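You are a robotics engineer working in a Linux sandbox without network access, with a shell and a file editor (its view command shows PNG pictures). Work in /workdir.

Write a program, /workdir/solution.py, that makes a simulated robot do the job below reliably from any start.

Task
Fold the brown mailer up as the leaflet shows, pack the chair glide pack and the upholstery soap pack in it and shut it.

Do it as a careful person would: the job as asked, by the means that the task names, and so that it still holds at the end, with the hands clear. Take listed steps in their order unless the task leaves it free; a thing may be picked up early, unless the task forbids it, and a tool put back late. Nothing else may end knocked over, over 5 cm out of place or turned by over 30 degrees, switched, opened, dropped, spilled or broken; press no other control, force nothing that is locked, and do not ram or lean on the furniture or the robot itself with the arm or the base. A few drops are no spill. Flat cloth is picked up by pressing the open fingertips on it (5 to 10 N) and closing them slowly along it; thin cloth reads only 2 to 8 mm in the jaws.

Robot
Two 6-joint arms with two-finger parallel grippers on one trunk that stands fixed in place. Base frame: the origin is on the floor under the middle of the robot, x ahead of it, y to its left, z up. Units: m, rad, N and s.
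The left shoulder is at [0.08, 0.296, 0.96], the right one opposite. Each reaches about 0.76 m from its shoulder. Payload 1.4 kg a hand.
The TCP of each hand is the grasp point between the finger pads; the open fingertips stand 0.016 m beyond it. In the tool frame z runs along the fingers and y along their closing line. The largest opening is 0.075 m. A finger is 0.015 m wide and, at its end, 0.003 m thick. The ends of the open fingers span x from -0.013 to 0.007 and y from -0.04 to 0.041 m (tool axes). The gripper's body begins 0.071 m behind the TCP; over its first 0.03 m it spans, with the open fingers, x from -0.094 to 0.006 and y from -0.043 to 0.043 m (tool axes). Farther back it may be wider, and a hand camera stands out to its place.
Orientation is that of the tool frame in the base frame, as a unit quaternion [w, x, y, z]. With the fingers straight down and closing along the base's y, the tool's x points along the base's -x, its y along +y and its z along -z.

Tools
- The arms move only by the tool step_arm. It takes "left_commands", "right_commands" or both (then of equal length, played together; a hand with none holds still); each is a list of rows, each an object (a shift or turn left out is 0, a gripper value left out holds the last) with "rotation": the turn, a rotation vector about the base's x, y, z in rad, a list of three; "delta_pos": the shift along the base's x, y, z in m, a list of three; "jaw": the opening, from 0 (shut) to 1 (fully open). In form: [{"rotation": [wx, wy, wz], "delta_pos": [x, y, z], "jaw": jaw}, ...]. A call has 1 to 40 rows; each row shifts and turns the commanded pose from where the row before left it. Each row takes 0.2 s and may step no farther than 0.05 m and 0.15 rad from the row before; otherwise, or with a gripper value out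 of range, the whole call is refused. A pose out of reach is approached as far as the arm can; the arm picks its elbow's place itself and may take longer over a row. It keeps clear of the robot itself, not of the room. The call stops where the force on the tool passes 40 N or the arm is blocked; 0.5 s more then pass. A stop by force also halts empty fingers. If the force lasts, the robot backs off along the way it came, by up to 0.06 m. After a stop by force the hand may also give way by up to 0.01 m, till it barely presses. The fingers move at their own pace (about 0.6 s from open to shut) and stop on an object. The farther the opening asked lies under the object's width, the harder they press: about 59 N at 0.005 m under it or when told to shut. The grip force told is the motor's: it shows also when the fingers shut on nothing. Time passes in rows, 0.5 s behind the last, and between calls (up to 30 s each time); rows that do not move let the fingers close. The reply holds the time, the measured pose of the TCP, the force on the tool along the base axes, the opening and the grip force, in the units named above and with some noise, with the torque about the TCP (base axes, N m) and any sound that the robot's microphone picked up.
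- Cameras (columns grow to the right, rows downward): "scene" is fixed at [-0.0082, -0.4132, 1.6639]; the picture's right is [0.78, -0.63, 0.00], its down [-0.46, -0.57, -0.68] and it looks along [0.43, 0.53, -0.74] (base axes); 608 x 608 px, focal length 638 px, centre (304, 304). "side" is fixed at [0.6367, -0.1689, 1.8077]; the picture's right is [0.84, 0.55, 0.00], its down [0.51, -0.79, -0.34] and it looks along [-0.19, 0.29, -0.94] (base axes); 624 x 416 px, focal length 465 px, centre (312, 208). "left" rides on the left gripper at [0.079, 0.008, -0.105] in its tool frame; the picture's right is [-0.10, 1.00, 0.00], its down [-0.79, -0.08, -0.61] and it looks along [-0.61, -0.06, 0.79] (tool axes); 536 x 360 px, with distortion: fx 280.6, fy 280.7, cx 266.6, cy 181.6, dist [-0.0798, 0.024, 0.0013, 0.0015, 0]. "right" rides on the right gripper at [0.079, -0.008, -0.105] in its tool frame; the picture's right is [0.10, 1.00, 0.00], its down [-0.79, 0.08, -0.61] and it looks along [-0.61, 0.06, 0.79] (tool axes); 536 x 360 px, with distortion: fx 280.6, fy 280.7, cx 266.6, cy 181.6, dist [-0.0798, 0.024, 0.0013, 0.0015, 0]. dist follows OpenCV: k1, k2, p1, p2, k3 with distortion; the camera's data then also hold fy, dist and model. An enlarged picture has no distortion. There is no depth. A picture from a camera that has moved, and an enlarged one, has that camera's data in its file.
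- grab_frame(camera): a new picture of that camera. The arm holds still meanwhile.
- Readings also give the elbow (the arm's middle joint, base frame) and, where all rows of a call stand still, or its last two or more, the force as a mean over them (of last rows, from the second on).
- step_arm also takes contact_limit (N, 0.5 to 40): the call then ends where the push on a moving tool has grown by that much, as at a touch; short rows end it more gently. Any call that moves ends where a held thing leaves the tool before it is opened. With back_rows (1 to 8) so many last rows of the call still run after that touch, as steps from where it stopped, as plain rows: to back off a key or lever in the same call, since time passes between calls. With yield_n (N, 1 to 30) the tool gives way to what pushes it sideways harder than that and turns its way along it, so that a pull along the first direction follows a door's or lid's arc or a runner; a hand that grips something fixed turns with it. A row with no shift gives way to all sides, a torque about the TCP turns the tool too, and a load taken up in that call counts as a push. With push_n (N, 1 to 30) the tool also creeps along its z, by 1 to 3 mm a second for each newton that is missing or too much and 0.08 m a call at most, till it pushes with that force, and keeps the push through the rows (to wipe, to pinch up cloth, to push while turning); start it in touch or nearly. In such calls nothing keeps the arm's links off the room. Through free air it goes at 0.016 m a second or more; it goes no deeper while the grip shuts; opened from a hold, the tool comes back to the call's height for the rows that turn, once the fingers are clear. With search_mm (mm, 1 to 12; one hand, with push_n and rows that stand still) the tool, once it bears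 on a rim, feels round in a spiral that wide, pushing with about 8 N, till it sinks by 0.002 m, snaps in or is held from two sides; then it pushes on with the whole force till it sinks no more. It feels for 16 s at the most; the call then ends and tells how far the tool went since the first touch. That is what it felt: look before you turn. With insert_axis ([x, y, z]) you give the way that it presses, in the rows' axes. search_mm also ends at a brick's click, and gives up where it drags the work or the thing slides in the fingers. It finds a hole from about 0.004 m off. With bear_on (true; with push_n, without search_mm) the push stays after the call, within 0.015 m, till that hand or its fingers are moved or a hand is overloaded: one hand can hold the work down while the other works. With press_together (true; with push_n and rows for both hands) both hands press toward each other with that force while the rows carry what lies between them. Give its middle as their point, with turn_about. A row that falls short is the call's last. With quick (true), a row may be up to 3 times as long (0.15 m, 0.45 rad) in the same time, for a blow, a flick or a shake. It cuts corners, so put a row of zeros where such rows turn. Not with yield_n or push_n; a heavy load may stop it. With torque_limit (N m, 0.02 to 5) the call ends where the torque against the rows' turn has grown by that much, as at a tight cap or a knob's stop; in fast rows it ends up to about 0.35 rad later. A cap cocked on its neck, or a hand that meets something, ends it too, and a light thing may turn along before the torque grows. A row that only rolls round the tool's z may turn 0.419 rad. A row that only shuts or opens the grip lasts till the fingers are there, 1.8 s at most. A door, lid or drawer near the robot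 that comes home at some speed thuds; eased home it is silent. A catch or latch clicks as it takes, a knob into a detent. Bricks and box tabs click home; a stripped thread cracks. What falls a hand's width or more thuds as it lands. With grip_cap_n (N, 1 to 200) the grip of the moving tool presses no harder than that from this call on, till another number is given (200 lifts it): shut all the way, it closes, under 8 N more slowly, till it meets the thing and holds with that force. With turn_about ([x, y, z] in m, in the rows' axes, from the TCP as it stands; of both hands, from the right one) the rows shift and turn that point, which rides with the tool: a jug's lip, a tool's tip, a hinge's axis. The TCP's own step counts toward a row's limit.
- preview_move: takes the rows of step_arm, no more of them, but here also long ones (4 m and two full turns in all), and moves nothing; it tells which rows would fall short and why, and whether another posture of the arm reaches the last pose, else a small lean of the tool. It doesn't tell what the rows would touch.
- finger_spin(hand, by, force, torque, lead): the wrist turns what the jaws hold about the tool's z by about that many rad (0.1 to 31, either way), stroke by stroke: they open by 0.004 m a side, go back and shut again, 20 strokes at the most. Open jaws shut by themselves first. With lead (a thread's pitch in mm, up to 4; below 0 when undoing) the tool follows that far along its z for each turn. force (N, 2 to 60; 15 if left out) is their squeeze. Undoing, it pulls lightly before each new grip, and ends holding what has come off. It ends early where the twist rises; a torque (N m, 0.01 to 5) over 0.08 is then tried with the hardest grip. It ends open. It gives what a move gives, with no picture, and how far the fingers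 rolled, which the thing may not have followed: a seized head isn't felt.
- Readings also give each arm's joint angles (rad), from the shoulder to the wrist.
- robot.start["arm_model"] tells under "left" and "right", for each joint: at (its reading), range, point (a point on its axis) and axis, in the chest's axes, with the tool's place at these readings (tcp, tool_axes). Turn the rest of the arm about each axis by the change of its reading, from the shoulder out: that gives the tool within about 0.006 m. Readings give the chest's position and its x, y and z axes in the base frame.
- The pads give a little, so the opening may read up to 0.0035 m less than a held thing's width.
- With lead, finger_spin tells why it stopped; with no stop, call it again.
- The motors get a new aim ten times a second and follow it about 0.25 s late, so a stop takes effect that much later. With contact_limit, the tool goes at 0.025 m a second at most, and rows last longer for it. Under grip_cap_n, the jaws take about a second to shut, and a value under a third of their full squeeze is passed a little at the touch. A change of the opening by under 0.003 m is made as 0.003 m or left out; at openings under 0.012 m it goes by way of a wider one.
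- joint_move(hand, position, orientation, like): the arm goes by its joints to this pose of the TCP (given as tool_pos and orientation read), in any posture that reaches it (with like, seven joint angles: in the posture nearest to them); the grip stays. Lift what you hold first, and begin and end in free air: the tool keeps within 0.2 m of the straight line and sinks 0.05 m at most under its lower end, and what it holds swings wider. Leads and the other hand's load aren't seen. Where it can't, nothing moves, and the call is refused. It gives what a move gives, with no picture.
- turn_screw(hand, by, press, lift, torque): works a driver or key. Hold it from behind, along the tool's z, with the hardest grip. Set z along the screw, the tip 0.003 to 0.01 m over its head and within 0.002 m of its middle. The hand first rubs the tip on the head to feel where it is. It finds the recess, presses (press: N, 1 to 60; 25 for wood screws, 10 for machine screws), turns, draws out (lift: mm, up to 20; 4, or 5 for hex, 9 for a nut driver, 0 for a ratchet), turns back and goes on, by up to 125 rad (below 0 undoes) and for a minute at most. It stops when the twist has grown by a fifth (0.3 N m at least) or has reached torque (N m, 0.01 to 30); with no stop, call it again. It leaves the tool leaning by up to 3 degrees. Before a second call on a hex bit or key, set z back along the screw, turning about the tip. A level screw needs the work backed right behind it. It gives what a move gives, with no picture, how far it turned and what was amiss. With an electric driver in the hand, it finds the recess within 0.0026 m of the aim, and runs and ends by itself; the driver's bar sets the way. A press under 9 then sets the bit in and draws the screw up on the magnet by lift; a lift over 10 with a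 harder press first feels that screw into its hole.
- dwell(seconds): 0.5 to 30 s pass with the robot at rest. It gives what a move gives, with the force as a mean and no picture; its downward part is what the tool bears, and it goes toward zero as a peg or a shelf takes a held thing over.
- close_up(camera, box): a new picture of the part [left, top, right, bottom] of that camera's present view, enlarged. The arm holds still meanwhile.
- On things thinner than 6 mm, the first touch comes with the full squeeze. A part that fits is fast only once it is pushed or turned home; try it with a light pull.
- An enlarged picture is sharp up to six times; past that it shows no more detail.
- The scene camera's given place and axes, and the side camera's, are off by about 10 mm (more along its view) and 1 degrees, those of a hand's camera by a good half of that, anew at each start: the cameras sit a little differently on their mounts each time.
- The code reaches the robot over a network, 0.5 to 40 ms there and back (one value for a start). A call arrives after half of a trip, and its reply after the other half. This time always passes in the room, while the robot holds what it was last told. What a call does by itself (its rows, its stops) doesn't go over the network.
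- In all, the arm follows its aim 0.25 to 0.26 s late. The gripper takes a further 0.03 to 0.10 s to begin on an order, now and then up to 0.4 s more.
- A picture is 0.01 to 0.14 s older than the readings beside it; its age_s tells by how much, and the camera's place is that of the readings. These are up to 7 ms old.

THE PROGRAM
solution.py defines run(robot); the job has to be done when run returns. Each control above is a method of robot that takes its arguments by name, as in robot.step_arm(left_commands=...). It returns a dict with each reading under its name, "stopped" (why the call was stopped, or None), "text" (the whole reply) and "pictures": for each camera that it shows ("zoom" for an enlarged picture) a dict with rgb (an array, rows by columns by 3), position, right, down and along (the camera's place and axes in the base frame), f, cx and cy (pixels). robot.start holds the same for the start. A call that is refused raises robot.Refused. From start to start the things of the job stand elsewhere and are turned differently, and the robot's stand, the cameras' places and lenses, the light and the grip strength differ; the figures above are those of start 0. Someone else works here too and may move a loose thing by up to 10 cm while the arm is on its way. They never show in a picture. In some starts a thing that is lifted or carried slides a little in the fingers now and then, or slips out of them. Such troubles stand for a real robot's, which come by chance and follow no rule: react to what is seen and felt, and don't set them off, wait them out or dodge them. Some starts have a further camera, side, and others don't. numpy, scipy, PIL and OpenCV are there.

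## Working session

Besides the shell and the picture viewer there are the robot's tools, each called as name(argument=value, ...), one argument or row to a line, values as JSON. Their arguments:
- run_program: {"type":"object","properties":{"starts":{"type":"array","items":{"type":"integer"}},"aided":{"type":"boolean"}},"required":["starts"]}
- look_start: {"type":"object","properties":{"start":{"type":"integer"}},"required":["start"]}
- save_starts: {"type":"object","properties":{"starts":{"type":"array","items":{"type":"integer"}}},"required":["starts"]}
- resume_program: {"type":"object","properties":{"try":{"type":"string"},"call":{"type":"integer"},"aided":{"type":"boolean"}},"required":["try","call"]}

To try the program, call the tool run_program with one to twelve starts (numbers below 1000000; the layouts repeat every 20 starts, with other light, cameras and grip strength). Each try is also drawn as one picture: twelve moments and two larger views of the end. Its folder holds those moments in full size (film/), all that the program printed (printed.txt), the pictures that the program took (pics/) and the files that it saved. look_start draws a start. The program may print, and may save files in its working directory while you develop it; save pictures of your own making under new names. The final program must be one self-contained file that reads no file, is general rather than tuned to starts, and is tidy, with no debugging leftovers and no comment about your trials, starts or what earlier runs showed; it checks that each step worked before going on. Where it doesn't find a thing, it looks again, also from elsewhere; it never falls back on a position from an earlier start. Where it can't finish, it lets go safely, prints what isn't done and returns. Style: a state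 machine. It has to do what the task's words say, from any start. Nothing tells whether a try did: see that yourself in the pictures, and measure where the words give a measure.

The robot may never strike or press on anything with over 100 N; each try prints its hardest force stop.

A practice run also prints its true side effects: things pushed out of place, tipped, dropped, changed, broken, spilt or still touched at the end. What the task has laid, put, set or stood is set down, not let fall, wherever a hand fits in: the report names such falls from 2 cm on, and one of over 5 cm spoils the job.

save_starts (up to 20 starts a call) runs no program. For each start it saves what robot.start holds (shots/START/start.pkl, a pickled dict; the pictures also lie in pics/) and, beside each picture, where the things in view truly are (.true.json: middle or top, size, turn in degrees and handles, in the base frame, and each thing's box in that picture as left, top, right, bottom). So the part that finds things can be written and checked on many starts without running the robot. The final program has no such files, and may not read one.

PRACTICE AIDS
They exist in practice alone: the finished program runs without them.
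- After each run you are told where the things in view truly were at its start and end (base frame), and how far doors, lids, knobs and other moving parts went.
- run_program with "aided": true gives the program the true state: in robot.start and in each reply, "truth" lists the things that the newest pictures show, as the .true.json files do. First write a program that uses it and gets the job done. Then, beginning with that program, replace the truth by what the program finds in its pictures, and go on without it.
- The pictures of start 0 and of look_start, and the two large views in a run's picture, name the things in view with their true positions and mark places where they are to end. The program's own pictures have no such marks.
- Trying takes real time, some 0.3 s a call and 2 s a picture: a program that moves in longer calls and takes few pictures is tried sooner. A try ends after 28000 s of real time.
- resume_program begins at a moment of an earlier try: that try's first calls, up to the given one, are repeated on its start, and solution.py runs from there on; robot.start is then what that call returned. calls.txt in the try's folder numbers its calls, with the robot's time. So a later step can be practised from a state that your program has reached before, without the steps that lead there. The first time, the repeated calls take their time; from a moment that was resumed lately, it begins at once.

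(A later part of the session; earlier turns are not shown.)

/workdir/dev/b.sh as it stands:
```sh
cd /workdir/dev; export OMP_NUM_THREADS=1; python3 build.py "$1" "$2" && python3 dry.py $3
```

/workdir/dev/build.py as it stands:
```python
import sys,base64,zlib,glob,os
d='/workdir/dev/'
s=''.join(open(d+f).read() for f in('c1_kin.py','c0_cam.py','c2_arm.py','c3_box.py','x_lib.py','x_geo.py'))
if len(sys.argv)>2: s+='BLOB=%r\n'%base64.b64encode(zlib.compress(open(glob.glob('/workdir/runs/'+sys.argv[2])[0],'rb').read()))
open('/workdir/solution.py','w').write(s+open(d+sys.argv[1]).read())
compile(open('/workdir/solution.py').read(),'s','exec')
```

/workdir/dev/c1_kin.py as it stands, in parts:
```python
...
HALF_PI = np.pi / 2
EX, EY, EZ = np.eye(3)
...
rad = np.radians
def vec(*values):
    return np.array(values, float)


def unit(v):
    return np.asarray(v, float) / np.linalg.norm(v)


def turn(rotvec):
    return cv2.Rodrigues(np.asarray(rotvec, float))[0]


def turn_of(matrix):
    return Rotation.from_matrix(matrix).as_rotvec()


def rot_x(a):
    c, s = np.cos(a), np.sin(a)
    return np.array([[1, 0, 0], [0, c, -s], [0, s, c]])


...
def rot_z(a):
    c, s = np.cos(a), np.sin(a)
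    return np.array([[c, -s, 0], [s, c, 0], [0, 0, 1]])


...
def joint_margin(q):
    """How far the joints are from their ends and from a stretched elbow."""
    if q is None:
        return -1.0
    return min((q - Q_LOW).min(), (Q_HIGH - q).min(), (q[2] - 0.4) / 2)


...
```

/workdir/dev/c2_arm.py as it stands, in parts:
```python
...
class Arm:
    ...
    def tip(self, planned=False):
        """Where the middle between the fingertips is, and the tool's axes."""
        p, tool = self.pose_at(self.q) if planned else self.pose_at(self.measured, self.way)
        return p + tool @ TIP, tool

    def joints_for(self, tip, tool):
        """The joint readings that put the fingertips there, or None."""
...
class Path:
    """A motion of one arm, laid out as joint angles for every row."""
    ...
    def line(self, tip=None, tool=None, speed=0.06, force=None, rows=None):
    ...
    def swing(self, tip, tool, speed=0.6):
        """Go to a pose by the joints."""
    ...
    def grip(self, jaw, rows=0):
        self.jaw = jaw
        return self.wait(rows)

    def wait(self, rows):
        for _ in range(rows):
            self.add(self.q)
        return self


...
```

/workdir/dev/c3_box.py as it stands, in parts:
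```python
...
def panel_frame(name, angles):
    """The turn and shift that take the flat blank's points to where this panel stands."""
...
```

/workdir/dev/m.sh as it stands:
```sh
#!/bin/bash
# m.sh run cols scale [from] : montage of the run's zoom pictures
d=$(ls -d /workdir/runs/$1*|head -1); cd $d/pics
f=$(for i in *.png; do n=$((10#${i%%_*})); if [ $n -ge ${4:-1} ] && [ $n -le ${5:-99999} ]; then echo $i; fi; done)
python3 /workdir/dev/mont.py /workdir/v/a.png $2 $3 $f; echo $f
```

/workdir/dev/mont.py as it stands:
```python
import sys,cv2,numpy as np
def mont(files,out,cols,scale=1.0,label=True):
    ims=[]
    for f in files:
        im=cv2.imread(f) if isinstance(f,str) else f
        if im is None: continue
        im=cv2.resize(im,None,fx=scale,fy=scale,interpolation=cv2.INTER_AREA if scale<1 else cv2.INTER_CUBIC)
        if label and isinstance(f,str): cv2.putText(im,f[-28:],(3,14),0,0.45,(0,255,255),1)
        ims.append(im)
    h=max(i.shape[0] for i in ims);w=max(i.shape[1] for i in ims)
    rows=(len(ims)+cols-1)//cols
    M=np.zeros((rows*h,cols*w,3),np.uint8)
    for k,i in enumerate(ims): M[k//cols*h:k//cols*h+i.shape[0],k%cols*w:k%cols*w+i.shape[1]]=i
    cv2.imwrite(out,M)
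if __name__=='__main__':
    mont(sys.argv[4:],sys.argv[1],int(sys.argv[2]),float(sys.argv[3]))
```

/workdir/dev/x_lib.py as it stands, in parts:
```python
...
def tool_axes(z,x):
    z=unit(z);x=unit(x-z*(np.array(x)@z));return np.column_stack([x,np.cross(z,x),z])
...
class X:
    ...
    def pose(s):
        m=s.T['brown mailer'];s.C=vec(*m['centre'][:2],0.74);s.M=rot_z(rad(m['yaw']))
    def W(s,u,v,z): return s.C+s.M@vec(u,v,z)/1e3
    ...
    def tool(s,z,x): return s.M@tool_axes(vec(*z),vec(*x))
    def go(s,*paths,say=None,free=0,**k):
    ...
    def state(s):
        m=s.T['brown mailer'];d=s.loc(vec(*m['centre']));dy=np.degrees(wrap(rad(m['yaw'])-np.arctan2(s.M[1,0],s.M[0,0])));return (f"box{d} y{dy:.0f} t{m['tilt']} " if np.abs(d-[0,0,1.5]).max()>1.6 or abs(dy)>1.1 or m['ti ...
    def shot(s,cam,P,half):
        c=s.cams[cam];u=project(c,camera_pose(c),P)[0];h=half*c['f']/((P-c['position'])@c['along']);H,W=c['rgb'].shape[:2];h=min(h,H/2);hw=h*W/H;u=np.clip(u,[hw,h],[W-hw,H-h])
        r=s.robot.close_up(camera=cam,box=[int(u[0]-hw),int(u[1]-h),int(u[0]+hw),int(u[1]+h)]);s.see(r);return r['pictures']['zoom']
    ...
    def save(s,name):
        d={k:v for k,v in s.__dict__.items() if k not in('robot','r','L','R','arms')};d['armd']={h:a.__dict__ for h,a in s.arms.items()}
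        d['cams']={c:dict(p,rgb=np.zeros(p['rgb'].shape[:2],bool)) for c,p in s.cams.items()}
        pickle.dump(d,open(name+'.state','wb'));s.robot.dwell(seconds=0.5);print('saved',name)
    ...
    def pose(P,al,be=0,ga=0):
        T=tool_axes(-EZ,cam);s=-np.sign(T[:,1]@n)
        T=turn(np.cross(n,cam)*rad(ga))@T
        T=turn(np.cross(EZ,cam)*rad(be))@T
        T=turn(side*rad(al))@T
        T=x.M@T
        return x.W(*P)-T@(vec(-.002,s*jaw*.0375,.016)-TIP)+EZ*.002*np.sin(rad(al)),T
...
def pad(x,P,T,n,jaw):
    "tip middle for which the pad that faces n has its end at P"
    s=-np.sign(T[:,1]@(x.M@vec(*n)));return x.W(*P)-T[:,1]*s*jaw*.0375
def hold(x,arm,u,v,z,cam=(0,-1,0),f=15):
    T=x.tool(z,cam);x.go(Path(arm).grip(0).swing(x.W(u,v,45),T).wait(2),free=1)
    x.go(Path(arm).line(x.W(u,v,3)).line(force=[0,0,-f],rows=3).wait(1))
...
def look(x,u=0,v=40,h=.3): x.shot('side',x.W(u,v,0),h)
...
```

resume_program(
  try="028_start9",
  call=56,
  aided=true,
)

```text
start 9: the program ran to its end; ended at 166 s after 15 calls; force stops 0; side effects: mailer is still touched; picture: runs/029_start9/film.png
truly, at the start (base frame, m): brown mailer middle [0.471, 0.198, 0.742], turned -90.0 degrees; chair glide pack middle [0.703, -0.254, 0.749], turned -159.0 degrees; brown mailer inside top [0.475, 0.198, 0.743], turned -90.0 degrees; upholstery soap pack middle [0.686, -0.116, 0.749], turned -6.0 degrees; green cloth middle [0.403, 0.527, 0.763], its own corners [[0.314, 0.554, 0.742], [0.399, 0.488, 0.741], [0.333, 0.481, 0.747], [0.495, 0.652, 0.745]], 22% lying open; brown mailer left front ear middle [0.385, 0.313, 0.742], turned to -0.0 degrees (shut 90.0, open 0.0); brown mailer left inner wall middle [0.472, 0.392, 0.741], turned to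 0.0 degrees (shut 90.0, open 0.0); white tray middle [0.435, -0.235, 0.752], turned -90.0 degrees; brown mailer left wall top middle [0.471, 0.357, 0.742], turned to 0.0 degrees (shut 90.0, open 0.0); teal lint roller middle [0.55, 0.455, 0.832], turned -90.0 degrees; brown mailer left outer wall middle [0.471, 0.323, 0.742], turned to -0.0 degrees (shut 90.0, open 0.0); sticky roll middle [0.55, 0.555, 0.79], turned -90.0 degrees; brown mailer front wall middle [0.383, 0.198, 0.742], turned to 0.0 degrees (shut 90.0, open 0.0); brown mailer left back ear middle [0.558, 0.312, 0.742], turned to 0.0 degrees (shut 90.0, open 0.0); clear cover middle [0.635, 0.525, 0.8], turned -90.0 degrees
truly, at the end (base frame, m): brown mailer middle [0.41, 0.157, 0.741], turned -92.0 degrees; chair glide pack middle [0.703, -0.254, 0.749], turned -159.0 degrees; brown mailer inside top [0.414, 0.157, 0.743], turned -92.0 degrees; upholstery soap pack middle [0.686, -0.116, 0.749], turned -6.0 degrees; brown mailer left outer wall middle [0.413, 0.282, 0.742], turned to 0.0 degrees (shut 90.0, open 0.0); brown mailer front wall middle [0.322, 0.16, 0.742], turned to 0.5 degrees (shut 90.0, open 0.0); brown mailer left front ear middle [0.326, 0.275, 0.742], turned to 0.0 degrees (shut 90.0, open 0.0); brown mailer left wall top middle [0.414, 0.317, 0.742], turned to -0.0 degrees (shut 90.0, open 0.0); brown mailer left back ear middle [0.5, 0.27, 0.742], turned to 0.1 degrees (shut 90.0, open 0.0); brown mailer back wall middle [0.498, 0.155, 0.742], turned to -0.0 degrees (shut 90.0, open 0.0); brown mailer left inner wall middle [0.415, 0.351, 0.742], turned to -0.0 degrees (shut 90.0, open 0.0); brown mailer right outer wall middle [0.406, 0.032, 0.742], turned to 0.0 degrees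 (shut 90.0, open 0.0); brown mailer right wall top middle [0.405, -0.002, 0.743], turned to 16.9 degrees (shut 90.0, open 0.0); brown mailer right back ear middle [0.493, 0.04, 0.742], turned to 0.0 degrees (shut 90.0, open 0.0); brown mailer right inner wall middle [0.404, -0.035, 0.754], turned to 3.7 degrees (shut 90.0, open 0.0); brown mailer right front ear middle [0.32, 0.045, 0.742], turned to 0.0 degrees (shut 90.0, open 0.0)
truly, parts that move: brown mailer left front ear turns from 90 (shut) to 0 (open) degrees: -0 at the start, -0 to -0 on the way, 0 at the end; brown mailer left inner wall turns from 90 (shut) to 0 (open) degrees: 0 at the start, 0 to 0 on the way, -0 at the end; brown mailer left wall top turns from 90 (shut) to 0 (open) degrees: 0 at the start, 0 to 0 on the way, -0 at the end; brown mailer left outer wall turns from 90 (shut) to 0 (open) degrees: -0 at the start, -0 to 0.1 on the way, 0 at the end; brown mailer front wall turns from 90 (shut) to 0 (open) degrees: 0 at the start, 0 to 0.6 on the way, 0.5 at the end; brown mailer left back ear turns from 90 (shut) to 0 (open) degrees: 0 at the start, 0 to 0.1 on the way, 0.1 at the end; brown mailer back wall turns from 90 (shut) to 0 (open) degrees: 0 at the start, -0.3 to 0 on the way, -0 at the end; brown mailer right outer wall turns from 90 (shut) to 0 (open) degrees: 0 at the start, -0.2 to 6.7 on the way, 0 at the end
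flat r [199.4  -2.9   4.8] d[-5.6 -2.9  2.8] F=0.5 rt=-0.3 ri=0.3
free r [202.2  -3.2  58.6] d[-2.8 -3.2 -1.4] F=0.5 rt=16.8 ri=3.6
[-0.6409  0.4226 -0.6409]
in r [127.1 189.7  16.1] d[ 1.7 -0.3  5.5] F=0.5
up r [118.4 189.9  42.3] d[-6.  -0.1  4.2] F=0.5
off r [129.8 188.2  28.7] d[-2.6 -1.8 -0.3] F=0.5
under r [126.8 190.7  15.4] d[ 7.5  0.7 -0.7] F=0.5
10 r [105.9 188.7  36.7] d[ 1.6  1.2 -2.4] F=0.5
25 r [ 91.2 179.6  72. ] d[ 1.8  2.6 -0.3] F=0.5
45 r [ 91.7 152.3 110.5] d[2.3 1.8 0.4] F=0.5
70 r [ 90.4 103.3 139.7] d[ 1.   1.3 -1.4] F=0.5 rt=16.9
100 r [ 89.8  34.9 148. ] d[0.4 1.5 0.9] F=0.5 rt=16.9 ri=3.7
```

```bash
cd /workdir/dev; cat >> x_lib.py <<'EOF'
def aim(x,roll,pitch,spin=0):
    "tool axes in the box frame: roll>0 leans the hand to +u, pitch>0 leans it to the front, spin about its own z"
    return x.M@turn(EY*rad(roll))@turn(EX*rad(pitch))@rot_z(rad(spin))@tool_axes(-EZ,-EY)
def carry(x,p,C,M,steps=8,speed=.05,pivot=None):
    "move the pinched box to a new pose"
    rel=x.M.T@(p.tip-x.C),x.M.T@p.tool;w=turn_of(M@x.M.T)
    for f in np.arange(1,steps+1)/steps:
        m=turn(f*w)@x.M;p.line(x.C+f*(C-x.C)+m@rel[0],m@rel[1],speed=speed)
    x.C,x.M=C,M;return p
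def swivel(p,point,w,steps=6):
    t,T=p.tip,p.tool
    for f in np.arange(1,steps+1)/steps: r=turn(w*f);p.line(point+r@(t-point),r@T)
    return p
def pinch_inner(x,a,s,ang,roll,pitch):
    T=aim(x,s*roll,pitch);at=lambda r,t:x.W(s*(158+r*np.cos(rad(t))),0,1.5+r*np.sin(rad(t)))
    P=at(35,ang);x.go(Path(a).grip(.6).swing(P-T[:,2]*.055,T).wait(1),free=1)
    x.go(Path(a).line(P).grip(0,1).line(at(35,90-roll),rows=3).wait(3),say='pinch')
def let_go(x,a,jaw=.6,h=.055):
    p=Path(a).grip(jaw,4);x.go(p.line(p.tip-p.tool[:,2]*h))
EOF
cat > e11.py <<'EOF'
@guarded
def run(x,L,R):
    pinch_inner(x,R,1,52,25,10)
    x.go(carry(x,Path(R),vec(.37,.10,.74),rot_z(-HALF_PI)).wait(2),say='moved')
    x.go(swivel(Path(R),x.W(0,-119,0),x.M@EX*rad(14)).wait(1),say='pitched')
    T=aim(x,-50,0)
    x.go(Path(L).grip(0).swing(x.W(-150,100,110),T).line(x.W(-165,100,14)).wait(1),free=1,say='L')
    x.go(Path(L).line(x.W(-75,100,12)).wait(1),say='under')
    x.shot('side',x.W(0,60,0),.25)
    x.go(swivel(Path(R),x.W(0,-119,0),x.M@EX*rad(-14)).wait(1),say='down')
    let_go(x,R)
    hold(x,R,55,-20,(-.5,.35,-1),f=8)
    arc=lambda t,r=48:x.W(-75,56.5+r*np.cos(rad(t))+7*np.sin(rad(t)),1.5+r*np.sin(rad(t))-7*np.cos(rad(t)))
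    def sweep(a,b):
        p=Path(L)
        for t in np.arange(a,b+1,5) if b>a else np.arange(a,b-1,-5): p.line(arc(t),aim(x,-50,max(0,t-100)*-.0))
        x.go(p.wait(2),say=b)
    sweep(20,30);sweep(30,60);sweep(60,95)
    x.shot('side',x.W(0,20,50),.25);x.save('b95')
EOF
./b.sh e11.py '028*/moved.state'
```

```text
dry ok 32 s
```

resume_program(
  try="028_start9",
  call=56,
  aided=true,
)

```text
start 9: the program ran to its end; ended at 156 s after 12 calls; force stops 1, the hardest at 41 N; side effects: mailer right inner is still touched; mailer left back ear is still touched; picture: runs/030_start9/film.png
truly, at the start (base frame, m): brown mailer middle [0.471, 0.198, 0.742], turned -90.0 degrees; chair glide pack middle [0.703, -0.254, 0.749], turned -159.0 degrees; brown mailer inside top [0.475, 0.198, 0.743], turned -90.0 degrees; upholstery soap pack middle [0.686, -0.116, 0.749], turned -6.0 degrees; green cloth middle [0.403, 0.527, 0.763], its own corners [[0.314, 0.554, 0.742], [0.399, 0.488, 0.741], [0.333, 0.481, 0.747], [0.495, 0.652, 0.745]], 22% lying open; brown mailer left front ear middle [0.385, 0.313, 0.742], turned to -0.0 degrees (shut 90.0, open 0.0); brown mailer left inner wall middle [0.472, 0.392, 0.741], turned to 0.0 degrees (shut 90.0, open 0.0); white tray middle [0.435, -0.235, 0.752], turned -90.0 degrees; brown mailer left wall top middle [0.471, 0.357, 0.742], turned to 0.0 degrees (shut 90.0, open 0.0); teal lint roller middle [0.55, 0.455, 0.832], turned -90.0 degrees; brown mailer left outer wall middle [0.471, 0.323, 0.742], turned to -0.0 degrees (shut 90.0, open 0.0); sticky roll middle [0.55, 0.555, 0.79], turned -90.0 degrees; brown mailer front wall middle [0.383, 0.198, 0.742], turned to 0.0 degrees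 (shut 90.0, open 0.0); brown mailer left back ear middle [0.558, 0.312, 0.742], turned to 0.0 degrees (shut 90.0, open 0.0); clear cover middle [0.635, 0.525, 0.8], turned -90.0 degrees
truly, at the end (base frame, m): brown mailer middle [0.373, 0.132, 0.743], turned -99.0 degrees; chair glide pack middle [0.703, -0.254, 0.749], turned -159.0 degrees; brown mailer inside top [0.376, 0.131, 0.744], turned -99.0 degrees; upholstery soap pack middle [0.686, -0.116, 0.749], turned -6.0 degrees; brown mailer left back ear middle [0.475, 0.218, 0.766], turned to 61.1 degrees (shut 90.0, open 0.0); brown mailer right inner wall middle [0.346, -0.031, 0.778], turned to 4.1 degrees (shut 90.0, open 0.0); brown mailer right wall top middle [0.347, -0.024, 0.745], turned to 74.1 degrees (shut 90.0, open 0.0); brown mailer right outer wall middle [0.352, 0.008, 0.741], turned to 0.8 degrees (shut 90.0, open 0.0); brown mailer left lid wing middle [0.562, 0.207, 0.745], turned to 1.1 degrees (shut 90.0, open 0.0); brown mailer left outer wall middle [0.393, 0.255, 0.745], turned to 0.0 degrees (shut 90.0, open 0.0); brown mailer back wall middle [0.46, 0.117, 0.743], turned to -0.1 degrees (shut 90.0, open 0.0); brown mailer left wall top middle [0.399, 0.289, 0.745], turned to 1.0 degrees (shut 90.0, open 0.0); brown mailer right front ear middle [0.268, 0.032, 0.742], turned to 1.4 degrees (shut 90.0, open 0.0); brown mailer right back ear middle [0.439, 0.004, 0.742], turned to 1.4 degrees (shut 90.0, open 0.0); brown mailer lid middle [0.545, 0.103, 0.743], turned to 0.0 degrees (shut 90.0, open 0.0); brown mailer left inner wall middle [0.404, 0.323, 0.747], turned to 0.8 degrees (shut 90.0, open 0.0)
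truly, parts that move: brown mailer left front ear turns from 90 (shut) to 0 (open) degrees: -0 at the start, -0 to 0.1 on the way, 0.1 at the end; brown mailer left inner wall turns from 90 (shut) to 0 (open) degrees: 0 at the start, 0 to 0.8 on the way, 0.8 at the end; brown mailer left wall top turns from 90 (shut) to 0 (open) degrees: 0 at the start, 0 to 1 on the way, 1 at the end; brown mailer left outer wall turns from 90 (shut) to 0 (open) degrees: -0 at the start, -0.2 to 0.5 on the way, 0 at the end; brown mailer front wall turns from 90 (shut) to 0 (open) degrees: 0 at the start, 0 to 0 on the way, 0 at the end; brown mailer left back ear turns from 90 (shut) to 0 (open) degrees: 0 at the start, 0 to 61.2 on the way, 61.1 at the end; brown mailer right inner wall turns from 90 (shut) to 0 (open) degrees: 6.9 at the start, -2.1 to 9.5 on the way, 4.1 at the end; brown mailer right wall top turns from 90 (shut) to 0 (open) degrees: 45 at the start, 45 to 84.9 on the way, 74.1 at the end
pinch r [173.2   2.2  34.9] d[0.4 2.2 1.7] box[0.9 4.  2. ] y0 t0 ro=0.8 rt=54.2 ri=9.5
moved r [168.9   2.   35.1] d[-3.9  2.   1.8] box[-5.  2.  2.] y0 t0 ro=0.6 rt=54.9 ri=8.7
pitched r [173.3 -15.5  59.2] d[ 0.5 -3.9 -1.9] box[ 1. -6. 21.] y-1 t13 B=-0.5 ro=1.9 rt=53.3 ri=8.2
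L l [-163.5   97.    12.6] d[ 1.5 -3.  -1.4] box[ 1. -6. 22.] y-1 t13 B=-0.5 ro=2.0 rt=53.3 ri=8.2
under l [-89.3 104.5  10. ] d[-14.3   4.5  -2. ] box[25. -2. 19.] y-3 t12 B=-0.6 rfe=0.6 lbe=1.5 ro=-0.7 rt=63.9 ri=7.9
down r [180.5  -0.6  34.3] d[ 7.8 -0.6  1.1] box[10.  5.  5.] y-2 t2 B=0.4 rfe=1.4 lbe=53.9 rbe=1.8 ro=1.8 rt=59.6 ri=7.4
UNFINISHED a motion was stopped: stopped in row 3 (right hand): the force on the tool passed its limit at 41 N (the readings are from after the stop); the commanded pose is now the measured one box[-31.   2.   3.] y-9 t1 rfe=1.4 lbe=61.2 rbe=1.4 ro=0.6 lt=1.0 rt=84.9 li=0.8 ri=-2.1 lw=1.1
```

```bash
cd /workdir; tail -7 runs/030_start9/calls.txt | cut -c1-150; dev/m.sh 030 2 0.9 57
```

```text
62 148.3 s step_arm
63 148.4 s close_up
64 150.4 s step_arm
65 153.2 s step_arm
66 155.3 s step_arm
67 156.4 s step_arm
68 156.4 s close_up
087_zoom.png 093_zoom.png
```

View /workdir/v/a.png

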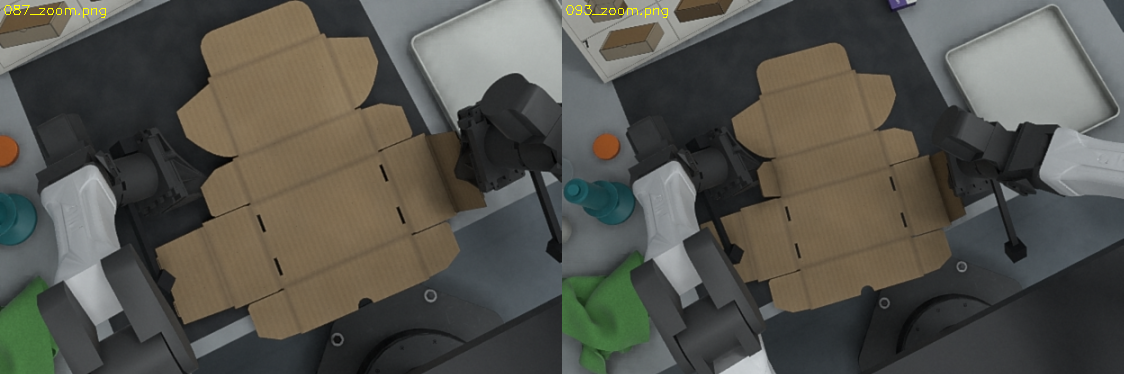

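```bash
cd /workdir; ls runs/030_start9/film; python3 -c "
import cv2,glob
f=sorted(glob.glob('runs/030_start9/film/*'));print([cv2.imread(x).shape for x in f[-3:]])"; python3 dev/mont.py v/a.png 2 0.8 $(ls runs/030_start9/film/*.png | tail -2)
```

```text
00_131s.png
01_131s.png
02_140s.png
03_140s.png
04_140s.png
05_148s.png
06_148s.png
07_156s.png
08_156s.png
09_156s.png
10_156s.png
11_156s.png
[(400, 640, 3), (400, 640, 3), (400, 640, 3)]
```

View /workdir/v/a.png

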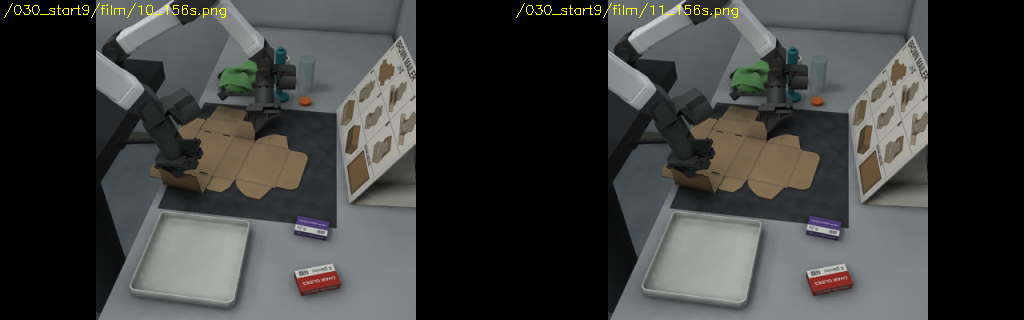

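```bash
cd /workdir/dev; cat > x_steps.py <<'EOF'
HAND={1:'right',-1:'left'}
def flex(x,a,pts,make,opts,need=.12):
    "first of the options for which all points are well in reach"
    best=None
    for o in opts:
        m=min(joint_margin(a.joints_for(p,make(o))) for p in pts)
        if m>=need: return make(o)
        if best is None or m>best[0]: best=m,o
    return make(best[1])
def rise(p,z,x):
    "back out along the fingers to the height z"
    h=x.W(0,0,z)[2]-p.tip[2]
    return p.line(p.tip-p.tool[:,2]*h/-p.tool[2,2],speed=.1) if h>0 else p
def park(x,s,jaw=None):
    a=x.arms[HAND[s]];P=x.W(s*190,-20,135);p=Path(a).swing(P,flex(x,a,[P],lambda o:aim(x,s*25,o),(0,15,30)))
    if jaw is not None: p.grip(jaw)
    x.go(p.wait(2),free=1,say=None)
def press(x,s,u,v,f=8,roll=20,pitches=(0,10,20,30,40)):
    a=x.arms[HAND[s]];T=flex(x,a,[x.W(u,v,3),x.W(u,v,60)],lambda o:aim(x,s*roll,o),pitches)
    x.go(Path(a).swing(x.W(u,v,3)-T[:,2]*.115,T).grip(0,3),free=1)
    x.go(Path(a).line(x.W(u,v,3),speed=.08).line(force=[0,0,-f],rows=2).wait(1))
def unpress(x,s): x.go(rise(Path(x.arms[HAND[s]]).line(force=[0,0,0],rows=2),100,x))
def raise_inner(x,s):
    a=x.arms[HAND[s]];J=.6;dz=0
    T=flex(x,a,[x.W(s*u,0,z) for u,z in((210,0),(125,60))],lambda o:aim(x,s*4,o),(0,10,20,30,40))
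    P=lambda u,z:pad(x,(s*u,0,z+dz),T,(-s,0,0),J);F=lambda f,d=0:x.M@[-s*f,0,-d]
    x.go(Path(a).grip(J).swing(P(229,50),T).wait(2),free=1)
    x.go(Path(a).line(P(229,8)).line(P(228,0),force=F(0,2.5),rows=4).line(P(224,0),force=F(3,2),rows=6).wait(2),say='in')
    dz=(a.tip()[0]-P(224,0))[2]*1e3
    x.go(Path(a).line(P(223,24),force=F(3),rows=5).wait(1),say='up')
    x.go(Path(a).line(P(223,13),force=F(2),rows=5).line(P(230,13),force=F(0),rows=5).line(P(228,0),force=F(0,2),rows=5).line(P(223,0),force=F(3,1),rows=6).wait(1))
    p=Path(a)
    for t in np.arange(5,101,5): p.line(P(160+63*np.cos(rad(t)),56*np.sin(rad(min(t,55)))),force=F(3 if t<70 else 1),rows=1)
    x.go(p.wait(2),say='raised')
    x.go(rise(Path(a).line(P(185,50),force=F(0)),100,x).wait(1),say='free')
def grab_inner(x,s,ang,pitch,v=0):
    a=x.arms[HAND[s]];T=aim(x,s*25,0);T=turn(T[:,1]*np.sign(T[:,1]@x.M@EX)*rad(pitch))@T;at=lambda r,t:x.W(s*(158+r*np.cos(rad(t))),v,1.5+r*np.sin(rad(t)))
    P=at(38,(ang+65)/2);x.go(Path(a).swing(P-T[:,2]*.07,T).grip(.6,3),free=1)
    x.go(Path(a).line(P).grip(0,1).line(at(38,65),rows=3).wait(3),say='pinch',grip_cap_n=20)
def let_go(x,s,z=110,jaw=.6):
    p=Path(x.arms[HAND[s]]).grip(jaw,5);x.go(rise(p,z,x))
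EOF
sed -i "s/'x_geo.py'/'x_geo.py','x_steps.py'/" build.py
cat > e12.py <<'EOF'
@guarded
def run(x,L,R):
    park(x,1);park(x,-1)
    grab_inner(x,1,52,10)
    x.go(carry(x,Path(R),vec(.37,.11,.74),rot_z(-HALF_PI)).wait(2),say='moved');let_go(x,1);x.pose()
    press(x,1,45,0);raise_inner(x,-1);unpress(x,1);park(x,1)
    look(x);x.pose();x.save('both')
    grab_inner(x,-1,52,-10)
    C0,M0=x.C,x.M;rel=M0.T@(L.tip(True)[0]-C0),M0.T@L.tip(True)[1];x.C,x.M=vec(.40,.09,.74),rot_z(-HALF_PI);H=vec(0,-.0565,0)
    def base(f,psi):
        m=turn(f*turn_of(x.M@M0.T))@M0;t=rot_x(rad(psi));return C0+f*(x.C-C0)+m@(H-t@H),m@t
    def lp(p,f,psi,rows=1): c,m=base(f,psi);p.line(c+m@rel[0],m@rel[1],rows=rows)
    p=Path(L)
    for f in np.linspace(0,1,13)[1:]: lp(p,f,30*f)
    x.go(p.wait(2),say='tilt')
    def wing(psi,th,el,yaw,depth=22):
        c,m=base(1,psi);A,t=panel_frame('lid',{'back':th});U,r,n=(m@A).T
        back=x.M@vec(np.cos(rad(el))*np.cos(rad(yaw)),-np.cos(rad(el))*np.sin(rad(yaw)),np.sin(rad(el)))
        w=unit(back-r*(back@r));y=np.cross(w,r);T=np.column_stack([np.cross(y,-back),y,-back])
        if T[:,0]@r>0: T=T@rot_z(np.pi)
        return c+m@(A@vec(82.5,180,1.5)+t)/1e3+w*depth/1e3,T
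    P,T=wing(30,-3,20,15);flat=c0=wing(30,-3,0,0)[0]
    x.go(Path(R).swing(flat-T[:,2]*.07,T).grip(1,3),free=1,say='R')
    x.go(Path(R).line(flat).grip(0,1).line(P,rows=3).wait(5),say='wing',grip_cap_n=4);print(R.width,x.r['right_finger_force'])
    x.shot('side',x.W(0,60,50),.27)
    pl,pr=Path(L),Path(R)
    for f in np.linspace(0,1,13)[1:]: lp(pl,1,30-30*f);pr.line(*wing(30-30*f,-3+48*f,20+5*f,15),rows=1)
    x.go(pl.wait(2),pr.wait(2),say='45')
    for a,b in((45,90),(90,115)):
        pr=Path(R)
        for t in np.arange(a+5,b+1,5): pr.line(*wing(0,t,25+min(10,(t-45)/5),15-(t-45)/4),rows=1)
        x.go(pr.wait(2),say=b)
    x.shot('side',x.W(0,20,50),.27);print(x.state());x.save('b115')
EOF
./b.sh e12.py '028*/moved.state'
```

```text
 d[ 1.  -0.3 -1. ] 
saved both
pinch l [-175.    -0.3   35.5] d[-0.9 -0.3 -0.4] 
tilt l [-174.9  -25.5   59. ] d[-0.9  0.1 -0.4] box[-67.  10.   2.] y-2 t0 
R r [167.3 134.1 139.1] d[-0.7  0.5  1.3] box[-67.  10.   2.] y-2 t0 
wing r [103.1 147.2 121.9] d[ 0.5  0.7 -0.1] box[-67.  10.   2.] y-2 t0 

    with contextlib.redirect_stdout(out): g['run'](m)
                                          ~~~~~~~~^^^
  File "solution.py", line 538, in run
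    try: f(x,x.L,x.R)
         ~^^^^^^^^^^^
  File "solution.py", line 667, in run
    x.go(Path(R).line(flat).grip(0,1).line(P,rows=3).wait(5),say='wing',grip_cap_n=4);print(R.width,x.r['right_finger_force'])
                                                                                                    ~~~^^^^^^^^^^^^^^^^^^^^^^
KeyError: 'right_finger_force'
```

```bash
cd /workdir; ls dev runs | head -100; wc -l dev/*.py; cat dev/b.sh dev/m.sh
```

```text
dev:
an.py
b.sh
base.py
build.py
c0_cam.py
c1_kin.py
c2_arm.py
c3_box.py
dry.py
e1.py
e10.py
e11.py
e12.py
e2.py
e3.py
e4.py
e5.py
e6.py
e7.py
e8.py
e9.py
fitcol.py
k0.py
lay.py
m.sh
mont.py
plot.py
prev.pkl
rect.py
res9.pkl
stats.py
t.py
t2.py
t3.py
vis0.py
x_geo.py
x_lib.py
x_steps.py

runs:
002_start15
003_start9
004_start9
005_start9
006_start9
007_start9
008_start9
009_start9
010_start9
011_start9
012_start9
013_start9
014_start9
015_start9
016_start9
017_start9
018_start10
018_start9
019_start9
020_start9
021_start9
022_start9
023_start9
024_start9
025_start9
026_start9
027_start9
028_start9
029_start9
030_start9
   18 dev/an.py
   52 dev/base.py
    6 dev/build.py
   20 dev/c0_cam.py
  121 dev/c1_kin.py
  191 dev/c2_arm.py
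   53 dev/c3_box.py
   25 dev/dry.py
   11 dev/e1.py
   19 dev/e10.py
   19 dev/e11.py
   33 dev/e12.py
   18 dev/e2.py
   19 dev/e3.py
   28 dev/e4.py
   21 dev/e5.py
   15 dev/e6.py
   15 dev/e7.py
   18 dev/e8.py
   21 dev/e9.py
   19 dev/fitcol.py
   20 dev/k0.py
   26 dev/lay.py
   16 dev/mont.py
   11 dev/plot.py
   12 dev/rect.py
   17 dev/stats.py
   10 dev/t.py
   29 dev/t2.py
   14 dev/t3.py
   58 dev/vis0.py
   40 dev/x_geo.py
  176 dev/x_lib.py
   41 dev/x_steps.py
 1212 total
cd /workdir/dev; export OMP_NUM_THREADS=1; python3 build.py "$1" "$2" && python3 dry.py $3
#!/bin/bash
# m.sh run cols scale [from] : montage of the run's zoom pictures
d=$(ls -d /workdir/runs/$1*|head -1); cd $d/pics
f=$(for i in *.png; do n=$((10#${i%%_*})); if [ $n -ge ${4:-1} ] && [ $n -le ${5:-99999} ]; then echo $i; fi; done)
python3 /workdir/dev/mont.py /workdir/v/a.png $2 $3 $f; echo $f
```

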